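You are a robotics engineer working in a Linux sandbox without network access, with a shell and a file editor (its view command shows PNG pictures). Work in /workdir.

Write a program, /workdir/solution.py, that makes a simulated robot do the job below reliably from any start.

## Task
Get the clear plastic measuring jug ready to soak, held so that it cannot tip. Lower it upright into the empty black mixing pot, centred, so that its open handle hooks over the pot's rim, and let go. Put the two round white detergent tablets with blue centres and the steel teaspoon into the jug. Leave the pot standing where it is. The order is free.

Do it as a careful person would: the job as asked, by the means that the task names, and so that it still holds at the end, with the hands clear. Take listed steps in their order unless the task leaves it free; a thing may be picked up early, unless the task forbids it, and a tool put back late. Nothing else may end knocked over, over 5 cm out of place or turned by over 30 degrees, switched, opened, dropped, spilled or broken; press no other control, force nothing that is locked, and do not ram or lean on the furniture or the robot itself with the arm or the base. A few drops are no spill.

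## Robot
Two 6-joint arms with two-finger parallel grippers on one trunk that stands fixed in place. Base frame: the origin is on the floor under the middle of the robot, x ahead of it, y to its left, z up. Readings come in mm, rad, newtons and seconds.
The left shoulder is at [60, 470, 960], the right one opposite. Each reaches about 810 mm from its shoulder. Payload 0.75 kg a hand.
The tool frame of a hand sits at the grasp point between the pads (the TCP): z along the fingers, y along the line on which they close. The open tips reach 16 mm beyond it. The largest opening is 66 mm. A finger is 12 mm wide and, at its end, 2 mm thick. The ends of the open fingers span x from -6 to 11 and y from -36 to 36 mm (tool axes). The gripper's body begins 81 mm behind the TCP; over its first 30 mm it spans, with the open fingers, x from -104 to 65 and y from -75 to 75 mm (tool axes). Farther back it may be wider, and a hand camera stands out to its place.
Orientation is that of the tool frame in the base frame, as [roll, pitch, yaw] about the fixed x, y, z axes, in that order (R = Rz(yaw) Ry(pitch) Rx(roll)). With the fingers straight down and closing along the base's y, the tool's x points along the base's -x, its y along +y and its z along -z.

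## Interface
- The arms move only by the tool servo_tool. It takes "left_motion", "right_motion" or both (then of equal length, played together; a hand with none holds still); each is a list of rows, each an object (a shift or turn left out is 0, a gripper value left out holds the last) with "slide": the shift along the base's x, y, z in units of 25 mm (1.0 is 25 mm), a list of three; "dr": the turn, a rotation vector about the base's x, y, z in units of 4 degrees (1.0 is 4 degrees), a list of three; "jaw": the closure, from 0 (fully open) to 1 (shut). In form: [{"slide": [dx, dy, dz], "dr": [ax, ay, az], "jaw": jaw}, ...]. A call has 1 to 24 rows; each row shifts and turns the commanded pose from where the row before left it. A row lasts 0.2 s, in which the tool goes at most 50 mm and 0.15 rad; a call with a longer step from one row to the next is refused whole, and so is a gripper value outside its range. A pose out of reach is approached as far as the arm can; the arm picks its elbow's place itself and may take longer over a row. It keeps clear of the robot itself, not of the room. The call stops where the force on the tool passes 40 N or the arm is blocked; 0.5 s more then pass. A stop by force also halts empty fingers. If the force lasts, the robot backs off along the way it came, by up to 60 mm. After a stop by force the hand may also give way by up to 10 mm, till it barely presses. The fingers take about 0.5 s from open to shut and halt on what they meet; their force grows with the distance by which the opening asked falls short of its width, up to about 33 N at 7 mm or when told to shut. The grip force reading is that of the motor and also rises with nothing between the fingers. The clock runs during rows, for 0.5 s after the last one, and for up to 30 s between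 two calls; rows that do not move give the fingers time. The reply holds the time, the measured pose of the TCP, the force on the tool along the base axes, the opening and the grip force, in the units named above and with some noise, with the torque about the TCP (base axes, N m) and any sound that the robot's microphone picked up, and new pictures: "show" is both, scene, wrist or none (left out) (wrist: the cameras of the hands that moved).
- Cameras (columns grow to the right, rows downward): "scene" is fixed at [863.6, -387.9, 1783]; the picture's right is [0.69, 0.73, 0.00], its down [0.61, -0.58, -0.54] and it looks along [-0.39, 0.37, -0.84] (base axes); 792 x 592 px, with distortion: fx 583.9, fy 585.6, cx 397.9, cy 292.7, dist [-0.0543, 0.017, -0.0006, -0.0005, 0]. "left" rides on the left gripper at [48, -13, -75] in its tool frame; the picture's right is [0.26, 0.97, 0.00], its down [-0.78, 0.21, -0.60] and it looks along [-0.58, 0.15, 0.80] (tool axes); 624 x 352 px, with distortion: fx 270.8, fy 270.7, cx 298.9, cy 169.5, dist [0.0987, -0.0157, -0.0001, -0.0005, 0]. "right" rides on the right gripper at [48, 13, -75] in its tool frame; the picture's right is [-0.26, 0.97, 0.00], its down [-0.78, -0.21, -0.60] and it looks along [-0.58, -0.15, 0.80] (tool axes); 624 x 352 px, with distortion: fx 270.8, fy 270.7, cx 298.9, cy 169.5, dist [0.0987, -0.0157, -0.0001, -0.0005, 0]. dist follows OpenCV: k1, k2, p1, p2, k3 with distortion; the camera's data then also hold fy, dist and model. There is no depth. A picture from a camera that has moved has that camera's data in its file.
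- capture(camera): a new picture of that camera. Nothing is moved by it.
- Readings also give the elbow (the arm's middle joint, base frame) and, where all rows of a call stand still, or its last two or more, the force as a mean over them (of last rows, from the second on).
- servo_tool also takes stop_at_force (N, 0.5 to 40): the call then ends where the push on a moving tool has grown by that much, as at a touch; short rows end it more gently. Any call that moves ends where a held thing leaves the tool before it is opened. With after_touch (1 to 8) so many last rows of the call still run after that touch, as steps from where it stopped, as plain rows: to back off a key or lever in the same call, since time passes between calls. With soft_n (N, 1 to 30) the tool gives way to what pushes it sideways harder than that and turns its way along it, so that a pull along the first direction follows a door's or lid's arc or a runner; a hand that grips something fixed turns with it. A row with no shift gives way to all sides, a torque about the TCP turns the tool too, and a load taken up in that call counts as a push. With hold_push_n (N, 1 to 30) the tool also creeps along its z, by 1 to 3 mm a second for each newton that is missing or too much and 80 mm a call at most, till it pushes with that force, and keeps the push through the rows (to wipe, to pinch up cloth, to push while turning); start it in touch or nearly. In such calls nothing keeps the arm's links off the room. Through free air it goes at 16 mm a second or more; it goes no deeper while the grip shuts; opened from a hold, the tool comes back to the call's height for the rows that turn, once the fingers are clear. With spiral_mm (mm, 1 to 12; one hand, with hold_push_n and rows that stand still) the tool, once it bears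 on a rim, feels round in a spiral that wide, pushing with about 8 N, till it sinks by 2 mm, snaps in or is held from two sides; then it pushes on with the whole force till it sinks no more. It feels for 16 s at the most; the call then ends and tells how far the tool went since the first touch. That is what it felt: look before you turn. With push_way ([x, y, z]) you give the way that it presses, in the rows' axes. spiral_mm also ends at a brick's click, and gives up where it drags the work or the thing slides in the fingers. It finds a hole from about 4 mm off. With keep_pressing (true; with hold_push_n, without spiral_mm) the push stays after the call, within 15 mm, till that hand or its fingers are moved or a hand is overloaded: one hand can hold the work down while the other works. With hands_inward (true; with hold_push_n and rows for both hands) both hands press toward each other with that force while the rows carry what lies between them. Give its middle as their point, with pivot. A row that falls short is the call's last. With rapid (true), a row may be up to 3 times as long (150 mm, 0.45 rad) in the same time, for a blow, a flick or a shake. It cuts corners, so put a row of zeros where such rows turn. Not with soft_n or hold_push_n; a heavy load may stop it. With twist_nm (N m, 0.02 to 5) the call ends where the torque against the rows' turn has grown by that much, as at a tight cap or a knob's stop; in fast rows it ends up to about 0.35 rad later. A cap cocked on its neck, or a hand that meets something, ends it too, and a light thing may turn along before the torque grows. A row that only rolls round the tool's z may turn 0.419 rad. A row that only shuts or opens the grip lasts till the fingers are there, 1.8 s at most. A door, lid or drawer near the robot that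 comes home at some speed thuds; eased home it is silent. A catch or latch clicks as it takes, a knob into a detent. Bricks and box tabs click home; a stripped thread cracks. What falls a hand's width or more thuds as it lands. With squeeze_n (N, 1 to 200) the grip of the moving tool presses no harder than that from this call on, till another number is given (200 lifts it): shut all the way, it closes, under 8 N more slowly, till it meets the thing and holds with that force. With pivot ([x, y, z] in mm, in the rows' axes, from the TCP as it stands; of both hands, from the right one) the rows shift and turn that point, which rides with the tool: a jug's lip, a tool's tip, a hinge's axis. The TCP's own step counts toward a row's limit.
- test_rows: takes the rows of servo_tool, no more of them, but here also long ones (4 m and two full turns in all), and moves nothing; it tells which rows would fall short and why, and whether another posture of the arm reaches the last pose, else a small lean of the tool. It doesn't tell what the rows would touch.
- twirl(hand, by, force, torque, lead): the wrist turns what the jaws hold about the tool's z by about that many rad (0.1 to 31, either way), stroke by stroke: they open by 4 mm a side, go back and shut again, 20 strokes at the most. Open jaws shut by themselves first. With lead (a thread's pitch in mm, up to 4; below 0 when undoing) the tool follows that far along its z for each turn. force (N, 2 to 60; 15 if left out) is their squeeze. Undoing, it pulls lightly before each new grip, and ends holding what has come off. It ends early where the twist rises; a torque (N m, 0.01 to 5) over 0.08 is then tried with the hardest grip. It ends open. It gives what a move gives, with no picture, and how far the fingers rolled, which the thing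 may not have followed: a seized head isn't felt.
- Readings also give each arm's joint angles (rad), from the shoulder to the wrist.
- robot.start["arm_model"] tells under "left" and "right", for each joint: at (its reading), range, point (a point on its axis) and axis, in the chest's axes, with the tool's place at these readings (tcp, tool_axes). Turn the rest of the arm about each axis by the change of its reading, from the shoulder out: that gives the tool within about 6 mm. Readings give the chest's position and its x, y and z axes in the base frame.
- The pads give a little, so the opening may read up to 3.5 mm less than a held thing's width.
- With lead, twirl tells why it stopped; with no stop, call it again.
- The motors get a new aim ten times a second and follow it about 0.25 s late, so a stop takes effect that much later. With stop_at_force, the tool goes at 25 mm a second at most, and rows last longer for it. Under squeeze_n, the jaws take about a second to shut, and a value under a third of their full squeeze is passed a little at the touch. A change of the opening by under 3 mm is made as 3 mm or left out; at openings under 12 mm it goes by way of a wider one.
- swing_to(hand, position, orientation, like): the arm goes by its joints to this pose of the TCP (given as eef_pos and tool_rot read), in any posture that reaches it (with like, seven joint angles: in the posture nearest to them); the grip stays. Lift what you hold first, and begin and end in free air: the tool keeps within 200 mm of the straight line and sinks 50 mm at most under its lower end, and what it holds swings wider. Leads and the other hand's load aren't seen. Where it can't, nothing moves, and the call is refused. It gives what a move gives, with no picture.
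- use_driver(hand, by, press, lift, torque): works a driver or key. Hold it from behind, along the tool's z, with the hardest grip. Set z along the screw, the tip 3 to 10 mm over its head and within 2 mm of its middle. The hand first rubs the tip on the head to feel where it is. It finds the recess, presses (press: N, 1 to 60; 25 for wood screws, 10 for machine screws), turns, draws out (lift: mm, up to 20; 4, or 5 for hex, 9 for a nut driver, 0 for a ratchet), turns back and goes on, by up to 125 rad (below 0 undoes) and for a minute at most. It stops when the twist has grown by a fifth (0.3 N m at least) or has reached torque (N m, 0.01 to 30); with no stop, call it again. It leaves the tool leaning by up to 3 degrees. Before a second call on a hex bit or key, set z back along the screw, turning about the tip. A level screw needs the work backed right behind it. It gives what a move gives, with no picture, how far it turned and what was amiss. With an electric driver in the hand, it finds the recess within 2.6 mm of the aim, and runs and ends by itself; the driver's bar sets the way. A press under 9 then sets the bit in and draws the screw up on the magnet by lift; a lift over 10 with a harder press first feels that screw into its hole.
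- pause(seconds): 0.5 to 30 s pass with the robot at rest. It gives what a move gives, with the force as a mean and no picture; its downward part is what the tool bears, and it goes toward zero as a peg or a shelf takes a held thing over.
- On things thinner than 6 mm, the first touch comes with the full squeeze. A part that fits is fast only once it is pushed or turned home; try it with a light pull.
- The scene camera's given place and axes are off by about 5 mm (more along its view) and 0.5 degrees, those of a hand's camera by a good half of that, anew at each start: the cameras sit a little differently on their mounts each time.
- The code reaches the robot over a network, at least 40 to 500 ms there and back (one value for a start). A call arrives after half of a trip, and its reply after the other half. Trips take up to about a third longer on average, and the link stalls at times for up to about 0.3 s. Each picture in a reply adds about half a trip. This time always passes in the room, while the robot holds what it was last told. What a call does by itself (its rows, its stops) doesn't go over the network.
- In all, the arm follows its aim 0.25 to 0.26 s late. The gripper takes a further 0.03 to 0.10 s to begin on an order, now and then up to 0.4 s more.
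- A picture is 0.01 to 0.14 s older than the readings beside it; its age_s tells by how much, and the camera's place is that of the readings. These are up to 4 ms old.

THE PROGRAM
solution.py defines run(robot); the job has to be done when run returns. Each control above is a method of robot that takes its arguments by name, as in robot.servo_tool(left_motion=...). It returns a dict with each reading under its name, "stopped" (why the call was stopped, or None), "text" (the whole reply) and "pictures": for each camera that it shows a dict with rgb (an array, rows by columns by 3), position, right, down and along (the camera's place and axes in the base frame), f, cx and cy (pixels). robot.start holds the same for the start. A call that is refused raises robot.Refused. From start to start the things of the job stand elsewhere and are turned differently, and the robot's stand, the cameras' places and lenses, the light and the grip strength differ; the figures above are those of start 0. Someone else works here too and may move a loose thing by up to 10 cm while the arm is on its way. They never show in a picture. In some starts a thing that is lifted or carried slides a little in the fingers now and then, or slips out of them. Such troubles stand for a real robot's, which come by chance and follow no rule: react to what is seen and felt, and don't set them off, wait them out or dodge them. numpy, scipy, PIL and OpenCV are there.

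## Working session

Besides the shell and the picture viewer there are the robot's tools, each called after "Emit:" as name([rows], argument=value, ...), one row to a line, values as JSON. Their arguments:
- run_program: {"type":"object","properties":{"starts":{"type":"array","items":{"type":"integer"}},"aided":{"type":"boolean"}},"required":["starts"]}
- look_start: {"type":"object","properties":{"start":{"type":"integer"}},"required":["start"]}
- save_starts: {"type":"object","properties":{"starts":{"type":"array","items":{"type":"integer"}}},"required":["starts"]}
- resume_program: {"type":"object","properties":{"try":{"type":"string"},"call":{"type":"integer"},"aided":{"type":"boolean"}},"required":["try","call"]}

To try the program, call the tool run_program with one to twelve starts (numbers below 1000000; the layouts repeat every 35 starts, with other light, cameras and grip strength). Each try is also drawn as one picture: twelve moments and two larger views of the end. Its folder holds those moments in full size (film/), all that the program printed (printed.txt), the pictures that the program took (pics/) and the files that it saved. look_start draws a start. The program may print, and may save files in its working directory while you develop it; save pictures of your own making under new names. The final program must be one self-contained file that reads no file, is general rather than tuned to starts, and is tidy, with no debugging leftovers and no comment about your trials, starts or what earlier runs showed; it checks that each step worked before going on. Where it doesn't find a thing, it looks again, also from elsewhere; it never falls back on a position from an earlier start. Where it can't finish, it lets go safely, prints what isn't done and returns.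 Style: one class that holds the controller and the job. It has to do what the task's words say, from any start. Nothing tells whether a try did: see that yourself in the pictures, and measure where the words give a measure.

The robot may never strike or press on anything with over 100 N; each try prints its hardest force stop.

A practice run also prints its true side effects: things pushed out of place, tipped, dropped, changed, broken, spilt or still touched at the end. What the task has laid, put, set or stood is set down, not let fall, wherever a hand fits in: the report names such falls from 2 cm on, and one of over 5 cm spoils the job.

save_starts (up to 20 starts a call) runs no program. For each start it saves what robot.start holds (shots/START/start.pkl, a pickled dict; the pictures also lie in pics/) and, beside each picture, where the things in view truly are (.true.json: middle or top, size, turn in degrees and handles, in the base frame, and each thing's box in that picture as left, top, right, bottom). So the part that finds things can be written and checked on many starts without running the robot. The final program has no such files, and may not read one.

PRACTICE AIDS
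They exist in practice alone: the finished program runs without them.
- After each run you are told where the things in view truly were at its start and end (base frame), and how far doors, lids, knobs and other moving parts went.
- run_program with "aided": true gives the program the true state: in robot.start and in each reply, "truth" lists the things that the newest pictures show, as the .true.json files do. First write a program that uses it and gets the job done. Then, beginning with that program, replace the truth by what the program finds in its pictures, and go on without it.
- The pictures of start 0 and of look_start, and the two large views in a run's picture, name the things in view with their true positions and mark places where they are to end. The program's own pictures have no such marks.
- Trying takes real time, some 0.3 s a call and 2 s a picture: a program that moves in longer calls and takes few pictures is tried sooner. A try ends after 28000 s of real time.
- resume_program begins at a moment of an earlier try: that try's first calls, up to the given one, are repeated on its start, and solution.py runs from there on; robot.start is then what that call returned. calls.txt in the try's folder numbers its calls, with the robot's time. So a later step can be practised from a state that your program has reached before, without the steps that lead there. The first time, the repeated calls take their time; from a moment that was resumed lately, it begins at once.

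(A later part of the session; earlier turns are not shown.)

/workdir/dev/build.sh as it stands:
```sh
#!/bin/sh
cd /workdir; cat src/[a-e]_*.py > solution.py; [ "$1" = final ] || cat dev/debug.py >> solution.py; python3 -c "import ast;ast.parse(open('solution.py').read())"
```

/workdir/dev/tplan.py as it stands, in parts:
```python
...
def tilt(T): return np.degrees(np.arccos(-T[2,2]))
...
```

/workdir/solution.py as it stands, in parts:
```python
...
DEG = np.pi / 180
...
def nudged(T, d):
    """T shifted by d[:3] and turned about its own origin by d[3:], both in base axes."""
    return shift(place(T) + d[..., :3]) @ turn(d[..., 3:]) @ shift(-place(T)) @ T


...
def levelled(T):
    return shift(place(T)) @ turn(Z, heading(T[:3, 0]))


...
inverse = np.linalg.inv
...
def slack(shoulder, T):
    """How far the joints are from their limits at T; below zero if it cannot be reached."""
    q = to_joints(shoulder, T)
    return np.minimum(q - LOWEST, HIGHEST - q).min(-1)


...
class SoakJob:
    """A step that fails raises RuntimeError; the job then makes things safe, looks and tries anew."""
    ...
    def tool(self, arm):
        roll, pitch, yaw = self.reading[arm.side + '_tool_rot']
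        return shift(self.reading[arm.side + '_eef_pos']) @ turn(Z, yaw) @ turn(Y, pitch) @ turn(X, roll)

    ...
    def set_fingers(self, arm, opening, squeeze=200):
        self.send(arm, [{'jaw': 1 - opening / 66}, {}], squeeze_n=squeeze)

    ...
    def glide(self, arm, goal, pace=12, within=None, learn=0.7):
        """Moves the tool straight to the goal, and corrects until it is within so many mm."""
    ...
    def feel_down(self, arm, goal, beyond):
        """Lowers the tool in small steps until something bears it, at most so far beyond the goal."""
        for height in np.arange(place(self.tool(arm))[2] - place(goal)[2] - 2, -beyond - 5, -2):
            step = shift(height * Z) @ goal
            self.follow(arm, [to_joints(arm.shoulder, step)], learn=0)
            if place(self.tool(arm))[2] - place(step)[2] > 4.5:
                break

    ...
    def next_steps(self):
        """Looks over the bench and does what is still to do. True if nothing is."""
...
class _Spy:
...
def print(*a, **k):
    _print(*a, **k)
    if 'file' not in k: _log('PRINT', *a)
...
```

Emit:
run_program(starts=[0,1,2,5], aided=true)

```text
start 0: the program ran to its end; ended at 343 s after 180 calls; force stops 0; side effects: none; picture: runs/014_start0/film.png
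truly, at the start (base frame, mm): measuring jug middle [549.0, 142.0, 932.0], turned -129.0 degrees; mixing pot middle [358.0, 16.0, 927.0], turned 127.0 degrees; detergent tablet middle [643.0, -92.0, 868.0], turned 45.0 degrees; detergent tablet middle [519.0, -119.0, 868.0], turned -168.0 degrees; teaspoon middle [635.0, -246.0, 867.0], turned 149.0 degrees
truly, at the end (base frame, mm): measuring jug middle [346.0, 0.0, 953.0], turned -134.0 degrees; mixing pot middle [359.0, 14.0, 927.0], turned 125.0 degrees; detergent tablet middle [331.0, 10.0, 892.0], turned -50.0 degrees; teaspoon middle [370.0, 9.0, 936.0], turned 77.0 degrees
truly, parts that move: front right carcass screw slides from -1 (shut) to 23 (open) mm: 0 at the start, 0 to 0 on the way, 0 at the end; back right carcass screw slides from -1 (shut) to 23 (open) mm: 0 at the start, 0 to 0 on the way, 0 at the end; vice jaw slides from -2 (shut) to 55 (open) mm: -2 at the start, -2 to -2 on the way, -2 at the end; vice handle turns from 0 (shut) to 4900 (open) degrees: 0 at the start, 0 to 0 on the way, 0 at the end; sealant gun rod slides from -1 (shut) to 70 (open) mm: -0 at the start, -0 to -0 on the way, -0 at the end
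Trouble: the spoon is not in the fingers
Done: the jug stands in the pot, with both tablets and the teaspoon in it.

start 1: the program ran to its end; ended at 242 s after 143 calls; force stops 0; side effects: none; picture: runs/014_start1/film.png
truly, at the start (base frame, mm): measuring jug middle [525.0, 89.0, 932.0], turned 136.0 degrees; mixing pot middle [351.0, -61.0, 927.0], turned 6.0 degrees; detergent tablet middle [643.0, -233.0, 868.0], turned 45.0 degrees; detergent tablet middle [575.0, -206.0, 868.0], turned -127.0 degrees; teaspoon middle [721.0, -269.0, 867.0], turned 63.0 degrees
truly, at the end (base frame, mm): measuring jug middle [336.0, -48.0, 952.0], turned 135.0 degrees; mixing pot middle [350.0, -60.0, 927.0], turned 6.0 degrees; detergent tablet middle [363.0, -38.0, 892.0], turned 13.0 degrees; teaspoon middle [357.0, -52.0, 936.0], turned 141.0 degrees
truly, parts that move: front right carcass screw slides from -1 (shut) to 23 (open) mm: 0 at the start, 0 to 0 on the way, 0 at the end; back right carcass screw slides from -1 (shut) to 23 (open) mm: 0 at the start, 0 to 0 on the way, 0 at the end; sealant gun rod slides from -1 (shut) to 70 (open) mm: -0 at the start, -0 to -0 on the way, -0 at the end; sealant gun trigger slides from 0 (shut) to 20 (open) mm: -0 at the start, -0 to -0 on the way, -0 at the end
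Done: the jug stands in the pot, with both tablets and the teaspoon in it.

start 2: the program ran to its end; ended at 310 s after 166 calls; force stops 0; side effects: none; picture: runs/014_start2/film.png
truly, at the start (base frame, mm): measuring jug middle [496.0, 189.0, 932.0], turned 20.0 degrees; mixing pot middle [341.0, 35.0, 927.0], turned -67.0 degrees; detergent tablet middle [608.0, -57.0, 868.0], turned 45.0 degrees; detergent tablet middle [433.0, -118.0, 868.0], turned 59.0 degrees; teaspoon middle [515.0, -11.0, 867.0], turned -117.0 degrees; vice handle middle [497.0, -507.0, 777.0], turned to 0.0 degrees (shut 0.0, open 4900.0); vice jaw middle [582.0, -422.0, 813.0], slid to -2.0 (shut -2.0, open 55.0)
truly, at the end (base frame, mm): measuring jug middle [359.0, 36.0, 963.0], turned 20.0 degrees; mixing pot middle [341.0, 33.0, 927.0], turned -67.0 degrees; detergent tablet middle [349.0, 50.0, 917.0], turned 24.0 degrees; teaspoon middle [346.0, 32.0, 945.0], turned 61.0 degrees; vice handle middle [497.0, -507.0, 777.0], turned to 0.0 degrees (shut 0.0, open 4900.0)
truly, parts that move: vice handle turns from 0 (shut) to 4900 (open) degrees: 0 at the start, 0 to 0 on the way, 0 at the end; vice jaw slides from -2 (shut) to 55 (open) mm: -2 at the start, -2 to -2 on the way, -2 at the end; front right carcass screw slides from -1 (shut) to 23 (open) mm: 0 at the start, 0 to 0 on the way, 0 at the end; sealant gun rod slides from -1 (shut) to 70 (open) mm: -0 at the start, -0 to -0 on the way, -0 at the end; back right carcass screw slides from -1 (shut) to 23 (open) mm: 0 at the start, 0 to 0 on the way, 0 at the end
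Trouble: the tablet is not where it was
Done: the jug stands in the pot, with both tablets and the teaspoon in it.

start 5: the program ran to its end; ended at 203 s after 122 calls; force stops 0; side effects: none; picture: runs/014_start5/film.png
truly, at the start (base frame, mm): measuring jug middle [524.0, 85.0, 932.0], turned 51.0 degrees; mixing pot middle [416.0, -116.0, 927.0], turned 49.0 degrees; detergent tablet middle [643.0, -163.0, 868.0], turned 45.0 degrees; detergent tablet middle [514.0, -238.0, 868.0], turned 103.0 degrees; teaspoon middle [731.0, -242.0, 867.0], turned -90.0 degrees
truly, at the end (base frame, mm): measuring jug middle [422.0, -128.0, 964.0], turned 70.0 degrees; mixing pot middle [419.0, -147.0, 927.0], turned 57.0 degrees; detergent tablet middle [694.0, -121.0, 868.0], turned 44.0 degrees; detergent tablet middle [514.0, -238.0, 868.0], turned 103.0 degrees; teaspoon middle [731.0, -242.0, 867.0], turned -90.0 degrees; front right carcass screw middle [756.0, 20.0, 1023.0], slid to 0.0 (shut -1.0, open 23.0); back right carcass screw middle [883.0, -107.0, 1023.0], slid to 0.0 (shut -1.0, open 23.0); carcass side middle [940.0, 78.0, 1001.0], turned 45.0 degrees; sealant gun rod middle [982.0, -230.0, 887.0], slid to -0.0 (shut -1.0, open 70.0); narrow carcass middle [940.0, 78.0, 926.0], turned 45.0 degrees; vice jaw middle [618.0, -528.0, 813.0], slid to -2.0 (shut -2.0, open 55.0)
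truly, parts that move: front right carcass screw slides from -1 (shut) to 23 (open) mm: 0 at the start, 0 to 0 on the way, 0 at the end; back right carcass screw slides from -1 (shut) to 23 (open) mm: 0 at the start, 0 to 0 on the way, 0 at the end; vice jaw slides from -2 (shut) to 55 (open) mm: -2 at the start, -2 to -2 on the way, -2 at the end; sealant gun rod slides from -1 (shut) to 70 (open) mm: -0 at the start, -0 to -0 on the way, -0 at the end
Trouble: the tablet is not where it was
Trouble: stopped in row 1 (right hand): the arm was blocked (forearm on something outside); the commanded pose is now the measured one
Trouble: stopped in row 1 (right hand): the arm was blocked (forearm on something outside); the commanded pose is now the measured one
Trouble: stopped in row 1 (right hand): the arm was blocked (forearm on something outside); the commanded pose is now the measured one
Not done: {'tablet': 2, 'spoon': 1}
```

```bash
cd /workdir/runs; cat > ../dev/lg.sh <<'EOF'
#!/bin/sh
# lg.sh run from to : compact log
awk -v a=$2 -v b=$3 '{c=substr($2,2)+0} c>=a && c<=b' /workdir/runs/$1/log.txt | grep -v "> look$\|> look left\|> look right\|> look \|> plan_\|> set_fingers" | sed 's/TRUTH \(.*\); tablet.*tablet.*/TRUTH \1/; s/  */ /g; s/lag \[[^]]*\]//' | cut -c1-${4:-170}
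EOF
chmod +x ../dev/lg.sh; grep -n "let_go\|survey\|PRINT" 014_start5/log.txt | head; ../dev/lg.sh 014_start5 38 62 | grep -v "track pot"; echo ....; ../dev/lg.sh 014_start5 62 90 | grep -v "track\|TRUTH" | head -40
```

```text
3:   0.0 c0   > survey {'pot': 1, 'jug': 1}
125:  85.2 c57    > let_go right
130:  88.7 c59  > survey {'pot': 1, 'jug': 1}
171: 113.5 c70  PRINT Trouble: the tablet is not where it was
174: 116.2 c71  > survey {'pot': 1, 'jug': 1}
221: 142.7 c87  PRINT Trouble: stopped in row 1 (right hand): the arm was blocked (forearm on something outside); the commanded pose is now the measured one
225: 144.9 c88  > survey {'pot': 1, 'jug': 1}
278: 170.9 c104 PRINT Trouble: stopped in row 1 (right hand): the arm was blocked (forearm on something outside); the commanded pose is now the measured one
282: 173.3 c105 > survey {'pot': 1, 'jug': 1}
335: 200.9 c121 PRINT Trouble: stopped in row 1 (right hand): the arm was blocked (forearm on something outside); the commanded pose is now the measured one
 65.9 c38 at [-1.2 0.4 0.8] [0.1 0.1 0.2]  F [10.7 11.1 1.5] w 3.2
 65.9 c38 > jug_from_pot [0.5 4.4 108.7 | 0.2 -0.1 60.4] 4
 65.9 c39 TRUTH jug [ 425. -99. 1040.] yaw 62.0 {'tilt': 2}; pot [ 416. -116. 927.] yaw 49.0 {'tilt': 0}
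 65.9 c39 track o102 d039 q=0.70 [416.2 -118.5 968.8 | 0.6 0.5 60.9] moved [ 0.3 -0.2 -2.3] [-0.2 0.7 0.5]
 65.9 c40 TRUTH jug [ 425. -99. 1040.] yaw 62.0 {'tilt': 2}; pot [ 416. -116. 927.] yaw 49.0 {'tilt': 0}
 65.9 c40 track o102 d040 q=0.49 [412.6 -125.1 981.2 | -1.0 -2.5 58.9] moved [0.1 0.9 0.5] [ 1.1 0.7 -1.1]
 65.9 c40 => jug in pot [-0.5 5.5 108.2 | 1.5 0.3 60.7]
 65.9 c40 > glide right [363.7 -104.4 1069.6 | 179.0 -44.7 79.8] 7
 69.8 c41 at [ 0. -1.2 -0.9] [-0. 0.1 -0.5]  F [9.9 5.7 2.3] w 3.2
 69.8 c41 > jug_from_pot [1.6 1.8 67.0 | 0.1 0.1 60.2] 4
 69.8 c42 TRUTH jug [ 427. -103. 999.] yaw 61.0 {'tilt': 0}; pot [ 416. -116. 927.] yaw 49.0 {'tilt': 0}
 69.8 c42 track o94 d042 q=0.68 [418.4 -121.4 928.7 | -0.2 0.3 60.0] moved [ 1.4 -0.5 -1. ] [-0.2 -0.1 -0.1]
 69.8 c43 TRUTH jug [ 427. -103. 999.] yaw 61.0 {'tilt': 0}; pot [ 416. -116. 927.] yaw 49.0 {'tilt': 0}
 69.8 c43 track o94 d043 q=0.52 [414.4 -129.8 940.2 | -1.9 -1.7 57.5] moved [-1.3 -1.3 1.1] [-0. 0.4 -0.5]
 69.8 c43 => jug in pot [1.2 0.8 67.9 | 0.3 0.9 59.7]
 69.8 c43 > glide right [362.7 -104.4 1035.3 | 178.3 -45.4 79.8] 7
 74.3 c45 at [-0.6 -0.6 0.2] [ 0.2 -0.3 -0.1]  F [-3. -2.2 1.6] w 3.2
 74.3 c45 > jug_from_pot [2.2 3.2 35.4 | -0.2 -0.3 59.6] 4
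 74.3 c46 TRUTH jug [ 427. -103. 967.] yaw 61.0 {'tilt': 1}; pot [ 416. -118. 927.] yaw 48.0 {'tilt': 0}
 74.3 c46 track o88 d046 q=0.74 [419.0 -120.6 897.6 | -0.8 -0.4 59.5] moved [ 1.2 0.4 -1.2] [-0.2 -0.5 -0.1]
 74.3 c47 TRUTH jug [ 427. -103. 967.] yaw 61.0 {'tilt': 1}; pot [ 416. -118. 927.] yaw 48.0 {'tilt': 0}
 74.3 c47 track o88 d047 q=0.57 [414.1 -128.8 914.0 | -1.3 -1.8 57.0] moved [-3.5 0.1 6.2] [ 0.1 1.3 -0.2]
 74.3 c47 => jug in pot [4.9 5.9 37.7 | -1.1 -0.2 59.3]
 74.3 c47 > glide right [361.8 -108.5 1027.8 | 179.4 -45.8 78.9] 4
 82.7 c54 at [-1.5 0.2 3. ] [ 0.3 -0.2 0.3]  F [-8.9 1.7 13.7] w 4.0
 82.7 c54 > feel_down right [361.8 -108.5 1019.8 | 179.4 -45.8 78.9] 1
 85.2 c57 at [ 0.3 -0. 10.2] [ 0.6 -0.3 -0.5]  F [ 0.6 6.2 24.7] w 4.0
 85.2 c57 > let_go right
 86.4 c58 width 18.7 grip 0.0
 86.4 c58 > glide right [356.0 -150.2 1062.1 | -179.5 -45.8 76.8] 8
 88.7 c59 at [ 3.7 -5.7 -16.4] [-1.5 2.8 -1.8]  F [ 9.9 7.9 -1.2] w 18.7
 88.7 c59 > survey {'pot': 1, 'jug': 1}
 88.7 c59 > travel left [299.9 470.2 1159.9 | 180.0 0.0 180.0]
 93.3 c60 at [-4.4 -2.3 5.5] [-0.4 -1.5 -0.3]  F [10.7 -1.4 8. ] w 65.9
 93.3 c60 > travel right [299.9 -469.8 1159.9 | 180.0 0.0 180.0]
 97.7 c61 at [3.3 2.5 0.8] [ 3.5 -0.1 2.4]  F [ 2.5 2.1 -6.7] w 18.7
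 97.7 c62 TRUTH jug [ 422. -131. 964.] yaw 64.0 {'tilt': 2}; pot [ 413. -146. 927.] yaw 52.0 {'tilt': 0}
 97.7 c62 track o86 d062 q=0.69 [414.8 -156.1 889.8 | -1.6 0.7 63.8] moved [ 1.2 -4.7 7.6] [-1.3 -1.2 -2.2]
 97.7 c62 pot [412.0 -155.1 861.2 | 0.0 0.0 0.0]
 97.7 c62 jug [414.8 -156.1 889.8 | -1.6 0.7 63.8]
 97.7 c62 tablet [642.2 -172.2 860.0 | 0.0 0.0 -0.0]
 97.7 c62 tablet [513.3 -248.3 860.0 | 0.0 0.0 -0.0]
 97.7 c62 spoon [729.2 -254.5 860.7 | 0.0 0.0 -90.1]
 97.7 c62 seat [2.8 -1.0 28.6 | -1.6 0.7 63.8]
 97.7 c62 > pick_up tablet
 97.7 c62 > look_into_jug right
....
 97.7 c62 pot [412.0 -155.1 861.2 | 0.0 0.0 0.0]
 97.7 c62 jug [414.8 -156.1 889.8 | -1.6 0.7 63.8]
 97.7 c62 tablet [642.2 -172.2 860.0 | 0.0 0.0 -0.0]
 97.7 c62 tablet [513.3 -248.3 860.0 | 0.0 0.0 -0.0]
 97.7 c62 spoon [729.2 -254.5 860.7 | 0.0 0.0 -90.1]
 97.7 c62 seat [2.8 -1.0 28.6 | -1.6 0.7 63.8]
 97.7 c62 > pick_up tablet
 97.7 c62 > look_into_jug right
 102.3 c63 width 65.9 grip 0.1
 102.3 c63 > go_and_look right 200 [302.1 -468.1 1162.0 | 176.7 0.1 -177.6] 2000
 102.3 c63 > travel right [401.6 -162.3 1147.0 | 167.4 -20.6 149.3]
 105.3 c64 at [-2.7 5.7 -8.2] [-0.4 0.3 -0.1]  F [-16. -10.7 -10.1] w 65.9
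 105.3 c65 > size_up right tablet [-4.1 -1.5 21.8 | -180.0 27.0 -160.0]
 107.0 c66 width 65.9 grip 0.0
 107.0 c66 > go_and_look right 220 [638.2 -173.7 881.8 | -180.0 27.0 -160.0] 
 107.0 c66 > travel right [579.1 -203.5 980.2 | 156.0 0.0 177.1]
 109.8 c67 at [-2.1 0.7 -6. ] [ 0.4 0.8 -0.1]  F [2.3 1.1 5.8] w 65.9
 109.8 c68 > close_in right tablet [-4.1 -1.5 21.8 | -180.0 27.0 -160.0] 60 26
 109.8 c68 > travel right [610.3 -175.9 934.2 | -179.9 27.2 -160.0]
 113.5 c69 at [ -1.9 1.4 -11.3] [-0. 1.3 0.2]  F [24.4 13.6 0.3] w 65.9
 113.5 c70 PRINT Trouble: the tablet is not where it was
 113.5 c70 > make_safe
 113.5 c70 > rise right 70
 116.2 c71 > survey {'pot': 1, 'jug': 1}
 116.2 c71 > travel right [299.9 -469.8 1159.9 | 180.0 0.0 180.0]
 120.0 c72 at [-3.4 -3. 17.1] [ 0.2 -1.6 -0.2]  F [10.6 1.1 8.3] w 65.9
 120.0 c73 pot [412.0 -155.0 861.3 | 0.0 0.0 0.0]
 120.0 c73 jug [414.9 -156.0 889.8 | -1.7 0.7 63.8]
 120.0 c73 tablet [693.1 -130.2 860.1 | 0.0 0.0 -0.0]
 120.0 c73 tablet [513.3 -248.3 860.0 | 0.0 0.0 -0.0]
 120.0 c73 spoon [729.2 -254.5 860.7 | 0.0 0.0 -90.1]
 120.0 c73 seat [2.9 -1.0 28.5 | -1.7 0.7 63.8]
 120.0 c73 > pick_up tablet
 120.0 c73 > look_into_jug right
 123.8 c74 width 65.9 grip 0.1
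 123.8 c74 > go_and_look right 200 [295.6 -473.0 1176.4 | 179.8 1.4 179.8] 2000
 123.8 c74 > travel right [401.6 -162.2 1147.1 | 167.4 -20.6 149.3]
 126.9 c75 at [-3. 2. -5.] [-1.2 -0.3 -0.9]  F [-16.9 -12.4 -11.7] w 65.9
 126.9 c76 > size_up right tablet [-7.1 -4.1 20.1 | -180.0 42.0 -150.0]
 128.5 c77 width 65.9 grip 0.1
```

View /workdir/runs/014_start5/film.png

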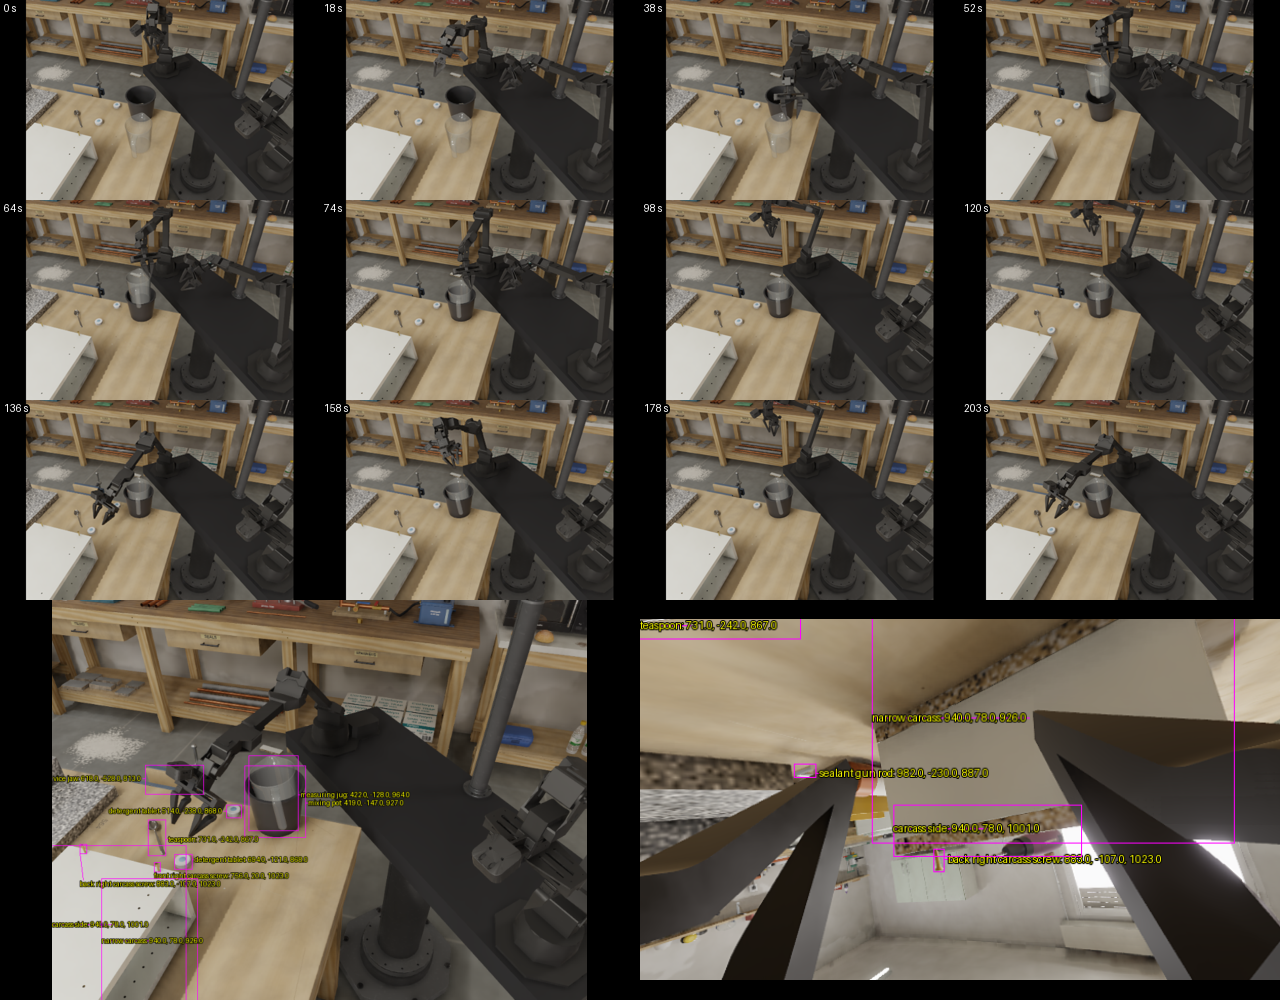

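```bash
cd /workdir; cat > dev/x_seat.py <<'EOF'

def _tr(job):
    r = job.robot.r.capture(camera='scene'); ts = r['truth']['things'] if isinstance(r['truth'], dict) else r['truth']
    j, p = [next(t for t in ts if n in t['name']) for n in ('jug', 'pot')]
    a = j['yaw'] * DEG; u = np.array([np.cos(a), np.sin(a), 0]); v = np.cross(Z, u)
    d = np.array(j['centre']) - 14 * u - p['centre']
    return j, p, u, v, d
def _lower(self, arm, watcher, pot):
    def go(offu, offv, z, spin=0):
        j, p, u, v, d = _tr(self)
        held = self.tool(arm) @ arm.grip
        e = np.r_[(offu * u + offv * v - d)[:2], z - j['centre'][2], 0, 0, spin * DEG]
        g = nudged(levelled(held), e) @ inverse(arm.grip)
        self.glide(arm, g, 8, within=2); return g
    go(4, 0, 1094); go(4, 0, 1075); go(4, 0, 1020)
    for spin, ou, ov in [(0, 4, 0), (0, -2, 0), (0, 9, 0), (0, 4, 5), (0, 4, -5)] + [(s, 4, 0) for s in (15, 15, 15, 15, -75, -15, -15, -15)]:
        if slack(arm.shoulder, nudged(self.tool(arm) @ arm.grip, np.r_[0, 0, 0, 0, 0, spin * DEG]) @ inverse(arm.grip)) < 0.03:
            print('skip'); continue
        go(4, 0, 990); go(4, 0, 990, spin) if spin else None; g = go(ou, ov, 978)
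        self.feel_down(arm, g, 45)
        j, p, u, v, d = _tr(self); s = f"off {ou},{ov} rel {(j['yaw'] - p['yaw']) % 360:.0f}: held z {j['centre'][2]} t{j['tilt']} u {d@u:.0f} v {d@v:.0f} potz {p['centre'][2]} t{p['tilt']}"
        self.glide(arm, self.tool(arm), 4, learn=0)
        self.set_fingers(arm, 16); j, p, u, v, d = _tr(self)
        print(s, f"| free z {j['centre'][2]} t{j['tilt']} u {d@u:.0f} v {d@v:.0f}")
        self.set_fingers(arm, 0)
    raise SystemExit
SoakJob.lower_jug = _lower
def run(robot):
    try: SoakJob(_Spy(robot)).next_steps()
    except SystemExit: pass
EOF
dev/build.sh; cat dev/x_seat.py >> solution.py
```

```text
(no output)
```

Emit:
run_program(starts=[0,2,1], aided=true)

```text
start 0: the program crashed; ended at 252 s after 198 calls; force stops 0; side effects: none; picture: runs/015_start0/film.png
truly, at the start (base frame, mm): measuring jug middle [549.0, 142.0, 932.0], turned -129.0 degrees; mixing pot middle [358.0, 16.0, 927.0], turned 127.0 degrees; detergent tablet middle [643.0, -92.0, 868.0], turned 45.0 degrees; detergent tablet middle [519.0, -119.0, 868.0], turned -168.0 degrees; teaspoon middle [635.0, -246.0, 867.0], turned 149.0 degrees
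truly, at the end (base frame, mm): measuring jug middle [365.0, 9.0, 952.0], turned -98.0 degrees; mixing pot middle [366.0, 26.0, 927.0], turned 133.0 degrees; detergent tablet middle [643.0, -92.0, 868.0], turned 45.0 degrees; detergent tablet middle [519.0, -119.0, 868.0], turned -168.0 degrees; teaspoon middle [635.0, -246.0, 867.0], turned 149.0 degrees
truly, parts that move: front right carcass screw slides from -1 (shut) to 23 (open) mm: 0 at the start, 0 to 0 on the way, 0 at the end; back right carcass screw slides from -1 (shut) to 23 (open) mm: 0 at the start, 0 to 0 on the way, 0 at the end
off 4,0 rel 102: held z 953.0 t3 u 4 v 0 potz 927.0 t0 | free z 953.0 t3 u 4 v 1
off -2,0 rel 101: held z 959.0 t2 u 3 v -2 potz 927.0 t0 | free z 952.0 t2 u 4 v -1
off 9,0 rel 102: held z 953.0 t3 u 3 v 1 potz 928.0 t0 | free z 953.0 t3 u 3 v 1
off 4,5 rel 105: held z 952.0 t3 u 4 v 3 potz 928.0 t0 | free z 952.0 t3 u 4 v 3
off 4,-5 rel 103: held z 952.0 t2 u 4 v -0 potz 927.0 t0 | free z 953.0 t2 u 3 v 1
off 4,0 rel 118: held z 963.0 t2 u 4 v 1 potz 928.0 t0 | free z 963.0 t3 u 4 v 1
off 4,0 rel 133: held z 966.0 t1 u 6 v 1 potz 927.0 t0 | free z 952.0 t3 u 2 v 1
skip
skip
Traceback (most recent call last):
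  File "solution.py", line 1293, in run
    try: SoakJob(_Spy(robot)).next_steps()
         ~~~~~~~~~~~~~~~~~~~~~~~~~~~~~~~^^
  File "solution.py", line 1151, in next_steps
    self.seat_jug()
    ~~~~~~~~~~~~~^^
  File "solution.py", line 1241, in g
    r = f(self, *a, **k)
  File "solution.py", line 1022, in seat_jug
    self.lower_jug(arm, self.other(arm), pot)
    ~~~~~~~~~~~~~~^^^^^^^^^^^^^^^^^^^^^^^^^^^
  File "solution.py", line 1283, in _lower
    go(4, 0, 990); go(4, 0, 990, spin) if spin else None; g = go(ou, ov, 978)
                   ~~^^^^^^^^^^^^^^^^^
  File "solution.py", line 1278, in go
    self.glide(arm, g, 8, within=2); return g
    ~~~~~~~~~~^^^^^^^^^^^^^^^^^^^^^
  File "solution.py", line 1241, in g
    r = f(self, *a, **k)
  File "solution.py", line 649, in glide
    self.go_through(arm, nudged(start, steps), pace, learn)
    ~~~~~~~~~~~~~~~^^^^^^^^^^^^^^^^^^^^^^^^^^^^^^^^^^^^^^^^
  File "solution.py", line 641, in go_through
    raise RuntimeError('a pose is out of reach')
RuntimeError: a pose is out of reach

start 2: the program ran to its end; ended at 358 s after 302 calls; force stops 0; side effects: water jug is still touched; picture: runs/015_start2/film.png
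truly, at the start (base frame, mm): measuring jug middle [496.0, 189.0, 932.0], turned 20.0 degrees; mixing pot middle [341.0, 35.0, 927.0], turned -67.0 degrees; detergent tablet middle [608.0, -57.0, 868.0], turned 45.0 degrees; detergent tablet middle [433.0, -118.0, 868.0], turned 59.0 degrees; teaspoon middle [515.0, -11.0, 867.0], turned -117.0 degrees; vice handle middle [497.0, -507.0, 777.0], turned to 0.0 degrees (shut 0.0, open 4900.0); vice jaw middle [582.0, -422.0, 813.0], slid to -2.0 (shut -2.0, open 55.0)
truly, at the end (base frame, mm): measuring jug middle [391.0, 39.0, 960.0], turned -17.0 degrees; mixing pot middle [379.0, 45.0, 927.0], turned -62.0 degrees; detergent tablet middle [608.0, -57.0, 868.0], turned 45.0 degrees; detergent tablet middle [433.0, -118.0, 868.0], turned 59.0 degrees; teaspoon middle [515.0, -11.0, 867.0], turned -117.0 degrees; front right carcass screw middle [720.0, 126.0, 1023.0], slid to 0.0 (shut -1.0, open 23.0)
truly, parts that move: vice handle turns from 0 (shut) to 4900 (open) degrees: 0 at the start, 0 to 0 on the way, 0 at the end; vice jaw slides from -2 (shut) to 55 (open) mm: -2 at the start, -2 to -2 on the way, -2 at the end; front right carcass screw slides from -1 (shut) to 23 (open) mm: 0 at the start, 0 to 0 on the way, 0 at the end
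off 4,0 rel 85: held z 961.0 t8 u 2 v -4 potz 927.0 t0 | free z 961.0 t8 u 2 v -4
off -2,0 rel 84: held z 961.0 t7 u 1 v -1 potz 927.0 t0 | free z 961.0 t7 u 0 v -1
off 9,0 rel 82: held z 959.0 t8 u 0 v -1 potz 927.0 t0 | free z 959.0 t8 u -0 v -2
off 4,5 rel 81: held z 957.0 t8 u -1 v 0 potz 927.0 t0 | free z 957.0 t8 u -1 v 0
off 4,-5 rel 78: held z 954.0 t8 u -1 v -2 potz 927.0 t0 | free z 954.0 t8 u -1 v -2
off 4,0 rel 90: held z 965.0 t9 u -0 v -0 potz 927.0 t0 | free z 965.0 t9 u -0 v -0
off 4,0 rel 105: held z 954.0 t8 u -1 v -0 potz 927.0 t0 | free z 954.0 t8 u -1 v -0
off 4,0 rel 120: held z 962.0 t7 u 0 v -2 potz 927.0 t0 | free z 962.0 t7 u 0 v -2
off 4,0 rel 134: held z 958.0 t6 u 1 v 0 potz 927.0 t0 | free z 958.0 t6 u 0 v 1
off 4,0 rel 60: held z 962.0 t9 u 0 v -2 potz 927.0 t0 | free z 962.0 t9 u 0 v -2
off 4,0 rel 44: held z 960.0 t8 u 0 v -2 potz 927.0 t0 | free z 960.0 t8 u -1 v -2
skip
skip

start 1: the program crashed; ended at 255 s after 249 calls; force stops 0; side effects: none; picture: runs/015_start1/film.png
truly, at the start (base frame, mm): measuring jug middle [525.0, 89.0, 932.0], turned 136.0 degrees; mixing pot middle [351.0, -61.0, 927.0], turned 6.0 degrees; detergent tablet middle [643.0, -233.0, 868.0], turned 45.0 degrees; detergent tablet middle [575.0, -206.0, 868.0], turned -127.0 degrees; teaspoon middle [721.0, -269.0, 867.0], turned 63.0 degrees
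truly, at the end (base frame, mm): measuring jug middle [348.0, -55.0, 964.0], turned 157.0 degrees; mixing pot middle [366.0, -63.0, 927.0], turned 11.0 degrees; detergent tablet middle [643.0, -233.0, 868.0], turned 45.0 degrees; detergent tablet middle [575.0, -206.0, 868.0], turned -127.0 degrees; teaspoon middle [721.0, -269.0, 867.0], turned 63.0 degrees; front right carcass screw middle [756.0, -51.0, 1023.0], slid to 0.0 (shut -1.0, open 23.0)
truly, parts that move: front right carcass screw slides from -1 (shut) to 23 (open) mm: 0 at the start, 0 to 0 on the way, 0 at the end
off 4,0 rel 129: held z 953.0 t1 u 4 v 1 potz 927.0 t0 | free z 953.0 t1 u 4 v 1
off -2,0 rel 129: held z 953.0 t1 u 5 v 0 potz 927.0 t0 | free z 953.0 t1 u 4 v 1
off 9,0 rel 128: held z 964.0 t1 u 4 v 1 potz 927.0 t0 | free z 953.0 t1 u 5 v 0
off 4,5 rel 130: held z 955.0 t2 u 6 v 1 potz 927.0 t0 | free z 955.0 t2 u 6 v 1
off 4,-5 rel 129: held z 957.0 t3 u 7 v 1 potz 927.0 t0 | free z 955.0 t2 u 7 v 1
off 4,0 rel 144: held z 971.0 t4 u 5 v -1 potz 927.0 t0 | free z 964.0 t3 u 6 v -0
skip
skip
skip
skip
off 4,0 rel 146: held z 964.0 t3 u 6 v -0 potz 927.0 t0 | free z 964.0 t3 u 6 v -0
off 4,0 rel 146: held z 964.0 t3 u 6 v -0 potz 927.0 t0 | free z 964.0 t3 u 6 v -0
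Traceback (most recent call last):
  File "solution.py", line 1293, in run
    try: SoakJob(_Spy(robot)).next_steps()
         ~~~~~~~~~~~~~~~~~~~~~~~~~~~~~~~^^
  File "solution.py", line 1151, in next_steps
    self.seat_jug()
    ~~~~~~~~~~~~~^^
  File "solution.py", line 1241, in g
    r = f(self, *a, **k)
  File "solution.py", line 1022, in seat_jug
    self.lower_jug(arm, self.other(arm), pot)
    ~~~~~~~~~~~~~~^^^^^^^^^^^^^^^^^^^^^^^^^^^
  File "solution.py", line 1283, in _lower
    go(4, 0, 990); go(4, 0, 990, spin) if spin else None; g = go(ou, ov, 978)
                   ~~^^^^^^^^^^^^^^^^^
  File "solution.py", line 1278, in go
    self.glide(arm, g, 8, within=2); return g
    ~~~~~~~~~~^^^^^^^^^^^^^^^^^^^^^
  File "solution.py", line 1241, in g
    r = f(self, *a, **k)
  File "solution.py", line 649, in glide
    self.go_through(arm, nudged(start, steps), pace, learn)
    ~~~~~~~~~~~~~~~^^^^^^^^^^^^^^^^^^^^^^^^^^^^^^^^^^^^^^^^
  File "solution.py", line 641, in go_through
    raise RuntimeError('a pose is out of reach')
RuntimeError: a pose is out of reach
```

```bash
cd /workdir/runs
n=$(grep "PRINT Trouble" 014_start0/log.txt | awk '{print substr($2,2)}'); ../dev/lg.sh 014_start0 $((n-8)) $((n+3)) 400 | sed 's/TRUTH.*teaspoon/TRUTH spoon/' | cut -c1-170; grep -h "TRUTH jug" 014_start2/log.txt | head -20 | awk '{print $2,$5,$6,$7,$8,$9,$10,$11,$12}' | tr '\n' '|'; grep "track o146" 014_start[012]/log.txt | sed 's/  */ /g' | cut -c1-150
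```

```text
 239.5 c128 at [-0.5 0.8 -1. ] [ 0.1 -0.1 0. ]  F [23.3 15.9 -2.7] w 25.9
 240.8 c129 width 25.9 grip 0.1
 240.8 c129 > feel_down right [625.3 -233.3 878.7 | -179.7 -36.7 -29.5] 10
 241.9 c130 at [-1.2 -1.4 9.8] [ 0.1 -0.2 0. ]  F [-21.3 -13.6 1.2] w 25.9
 243.4 c131 width 13.1 grip 0.1
 243.4 c131 > feel_down right [625.3 -233.3 878.7 | -179.7 -36.7 -29.5] 10
 245.6 c133 at [-0.3 -1.3 10.6] [ 0. -0.3 -0.1]  F [-5.5 -2.9 1.6] w 13.1
 245.6 c133 > grip right spoon [11.9 -0.0 13.9 | 180.0 -35.0 180.0]
 247.2 c134 width 0.0 grip 25.5
 247.2 c134 PRINT Trouble: the spoon is not in the fingers
 247.2 c134 > make_safe
 247.2 c134 > let_go right
 248.8 c135 width 15.0 grip 0.1
 248.8 c135 > rise right 70
 251.2 c136 > survey {'pot': 1, 'jug': 1}
 251.2 c136 > travel right [300.1 -469.9 1160.0 | 180.0 0.0 180.0]
c2 [496. 189. 932.] yaw 20.0 {'tilt': 0}; pot|c7 [496. 189. 932.] yaw 20.0 {'tilt': 0}; pot|c9 [496. 189. 932.] yaw 20.0 {'tilt': 0}; pot|c13 [496. 189. 932.] yaw 20.0 {'tilt': 0}; pot|c20 [ 358. 46. 1097.] yaw 20.0 {'tilt': 2};|c21 [ 358. 45. 1097.] yaw 20.0 {'tilt': 2};|c24 [ 358. 42. 1095.] yaw 20.0 {'tilt': 1};|c25 [ 358. 41. 1095.] yaw 20.0 {'tilt': 1};|c30 [ 358. 42. 1077.] yaw 20.0 {'tilt': 1};|c31 [ 357. 42. 1080.] yaw 20.0 {'tilt': 1};|c34 [ 359. 40. 1039.] yaw 20.0 {'tilt': 0};|c35 [ 359. 40. 1039.] yaw 20.0 {'tilt': 0};|c40 [ 361. 42. 1003.] yaw 21.0 {'tilt': 0};|c41 [ 361. 42. 1003.] yaw 21.0 {'tilt': 0};|c47 [358. 42. 966.] yaw 21.0 {'tilt': 1}; pot|c48 [358. 42. 966.] yaw 21.0 {'tilt': 1}; pot|c61 [360. 37. 964.] yaw 20.0 {'tilt': 6}; pot|c64 [360. 37. 964.] yaw 20.0 {'tilt': 6}; pot|c67 [360. 37. 964.] yaw 20.0 {'tilt': 6}; pot|c69 [360. 37. 964.] yaw 20.0 {'tilt': 6}; pot|014_start0/log.txt: 115.0 c68 track o146 d068 q=0.80 [362.2 15.9 855.8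 | -0.6 0.2 -0.0] moved [ 3. -2.5 -3.7] [-0.6 0.2 -0. ]
014_start0/log.txt: 144.7 c82 track o146 d082 q=0.67 [362.4 16.6 857.2 | -0.9 0.2 -0.0] moved [0.3 0.6 1.4] [-0.3 -0. 0. ]
014_start0/log.txt: 161.9 c90 track o146 d090 q=0.78 [363.4 16.2 855.3 | -0.6 0.0 -0.0] moved [ 4.2 -2.2 -4.1] [-0.6 0. -0. ]
014_start0/log.txt: 193.2 c104 track o146 d104 q=0.66 [362.5 17.9 857.8 | -0.6 0.2 -0.0] moved [-0.9 1.7 2.5] [-0. 0.2 -0. ]
014_start0/log.txt: 211.7 c113 track o146 d113 q=0.79 [362.8 16.7 855.0 | -0.6 0.1 -0.0] moved [ 3.6 -1.7 -4.5] [-0.6 0.1 0. ]
014_start0/log.txt: 267.1 c142 track o146 d142 q=0.81 [364.6 15.8 854.8 | -1.1 -1.0 0.0] moved [ 5.4 -2.7 -4.7] [-1.1 -1. 0. ]
014_start0/log.txt: 317.6 c170 track o146 d170 q=0.44 [366.0 16.0 857.6 | -1.1 -1.1 0.0] moved [1.3 0.2 2.7] [-0.1 -0.1 0. ]
014_start0/log.txt: 336.8 c178 track o146 d178 q=0.79 [365.0 15.4 854.4 | -1.1 -1.1 0.0] moved [ 5.8 -3. -5.2] [-1.1 -1.1 0. ]
014_start1/log.txt: 89.5 c57 track o146 d057 q=0.74 [333.0 -55.5 865.1 | 1.8 3.8 0.1] moved [-15.3 10.2 6.9] [1.8 3.8 0. ]
014_start1/log.txt: 114.8 c71 track o146 d071 q=0.64 [335.5 -53.7 862.2 | 2.3 3.9 0.1] moved [ 2.5 1.8 -2.9] [0.5 0.1 0. ]
014_start1/log.txt: 130.1 c79 track o146 d079 q=0.76 [333.7 -55.2 865.1 | 1.8 3.5 0.1] moved [-14.6 10.5 6.9] [1.8 3.5 0. ]
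014_start1/log.txt: 159.7 c94 track o146 d094 q=0.72 [335.8 -54.3 861.9 | 1.9 3.9 0.1] moved [ 2. 1. -3.1] [ 0.2 0.3 -0. ]
014_start1/log.txt: 173.5 c102 track o146 d102 q=0.76 [336.7 -49.4 859.0 | 2.8 3.6 0.1] moved [-11.6 16.3 0.8] [ 2.8 3.6 -0. ]
014_start1/log.txt: 215.6 c128 track o146 d128 q=0.78 [332.7 -48.8 860.0 | 3.2 4.4 0.1] moved [-4.1 0.6 1. ] [0.4 0.7 0. ]
014_start1/log.txt: 233.6 c140 track o146 d140 q=0.75 [334.1 -48.5 859.0 | 2.7 3.8 0.1] moved [-14.2 17.2 0.8] [2.7 3.8 0. ]
014_start2/log.txt: 105.9 c64 track o146 d064 q=0.78 [338.7 33.9 856.8 | -0.3 1.6 -0.0] moved [-8.6 0. -1.5] [-0.3 1.6 -0. ]
014_start2/log.txt: 137.7 c80 track o146 d080 q=0.64 [340.3 34.9 859.4 | -0.5 1.5 -0.0] moved [1.6 0.9 2.5] [-0.2 -0.1 0. ]
014_start2/log.txt: 158.6 c91 track o146 d091 q=0.78 [337.9 34.2 857.0 | 0.2 2.2 0.0] moved [-9.4 0.3 -1.3] [ 0.2 2.2 -0. ]
014_start2/log.txt: 186.3 c102 track o146 d102 q=0.78 [339.8 33.3 857.1 | -0.3 1.3 -0.0] moved [-7.9 0.1 -1.3] [-0.3 1.3 -0. ]
014_start2/log.txt: 217.1 c118 track o146 d118 q=0.65 [340.3 33.7 859.9 | -0.3 1.4 -0.0] moved [0.5 0.4 2.8] [ 0. 0.1 -0. ]
014_start2/log.txt: 238.2 c129 track o146 d129 q=0.78 [339.1 33.3 857.3 | -0.4 1.4 -0.0] moved [-8.6 0.1 -1.2] [-0.4 1.4 -0. ]
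014_start2/log.txt: 283.2 c155 track o146 d155 q=0.11 [340.0 34.4 861.0 | -0.5 1.6 -0.0] moved [1. 1.1 3.7] [-0.1 0.2 0. ]
014_start2/log.txt: 303.6 c164 track o146 d164 q=0.78 [339.3 32.9 857.3 | -0.5 1.4 -0.0] moved [-8.4 -0.2 -1.2] [-0.5 1.4 0. ]
```

```bash
cd /workdir/runs; ../dev/lg.sh 014_start2 47 59 400 | grep -v "track\|TRUTH" | cut -c1-140; ls 014_start0/pics | head -8 | tr '\n' ' '; python3 - <<'EOF'
import cv2,numpy as np,glob
ims=[]
for r,ns in (('014_start0',(68,90,113,178)),('014_start1',(57,79,102,140)),('014_start2',(64,91,129,164))):
    for n in ns:
        f=glob.glob(f'{r}/pics/{n:03d}_*.png')[0]; im=cv2.imread(f)[20:250,185:415]
        ims.append(cv2.resize((255*(im/255.)**.7).astype(np.uint8),None,fx=1.6,fy=1.6,interpolation=cv2.INTER_CUBIC))
cv2.imwrite('../dev/m1.png',np.vstack([np.hstack(ims[k:k+4]) for k in (0,4,8)]))
EOF
```

```text
 74.2 c48 => jug in pot [3.7 1.0 35.7 | -0.0 0.5 20.7]
 74.2 c48 > glide left [299.3 71.2 1023.6 | -172.8 -32.8 -134.3] 4
 81.4 c52 at [-0.2 0.2 1.1] [-0.2 -0.1 0.1]  F [1.9 0.8 3.7] w 3.1
 81.4 c52 > feel_down left [299.3 71.2 1015.6 | -172.8 -32.8 -134.3] 1
 85.4 c56 at [ 0.4 -0.3 7.4] [-0.4 -0.6 -0.3]  F [ 7.3 -1.4 16.1] w 3.1
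 85.4 c56 > let_go left
 86.8 c57 width 18.3 grip 0.0
 86.8 c57 > glide left [313.5 97.4 1058.8 | -173.4 -32.3 -134.5] 8
 89.5 c58 at [-1.1 0.8 -2.3] [ 0.7 -0. -0.8]  F [-2. 1. -9.1] w 18.3
 89.5 c58 > survey {'pot': 1, 'jug': 1}
 89.5 c58 > travel left [300.1 470.1 1159.9 | 180.0 0.0 180.0]
 93.1 c59 at [0.5 0.6 9.2] [-1.4 -0.2 -0.6]  F [11.3 -1.1 8.8] w 18.3
 93.1 c59 > travel right [300.1 -469.9 1159.9 | 180.0 0.0 180.0]
000_left.json 000_left.png 000_right.json 000_right.png 000_scene.json 000_scene.png 002_scene.json 002_scene.png Traceback (most recent call last):
  File "<stdin>", line 5, in <module>
IndexError: list index out of range
```

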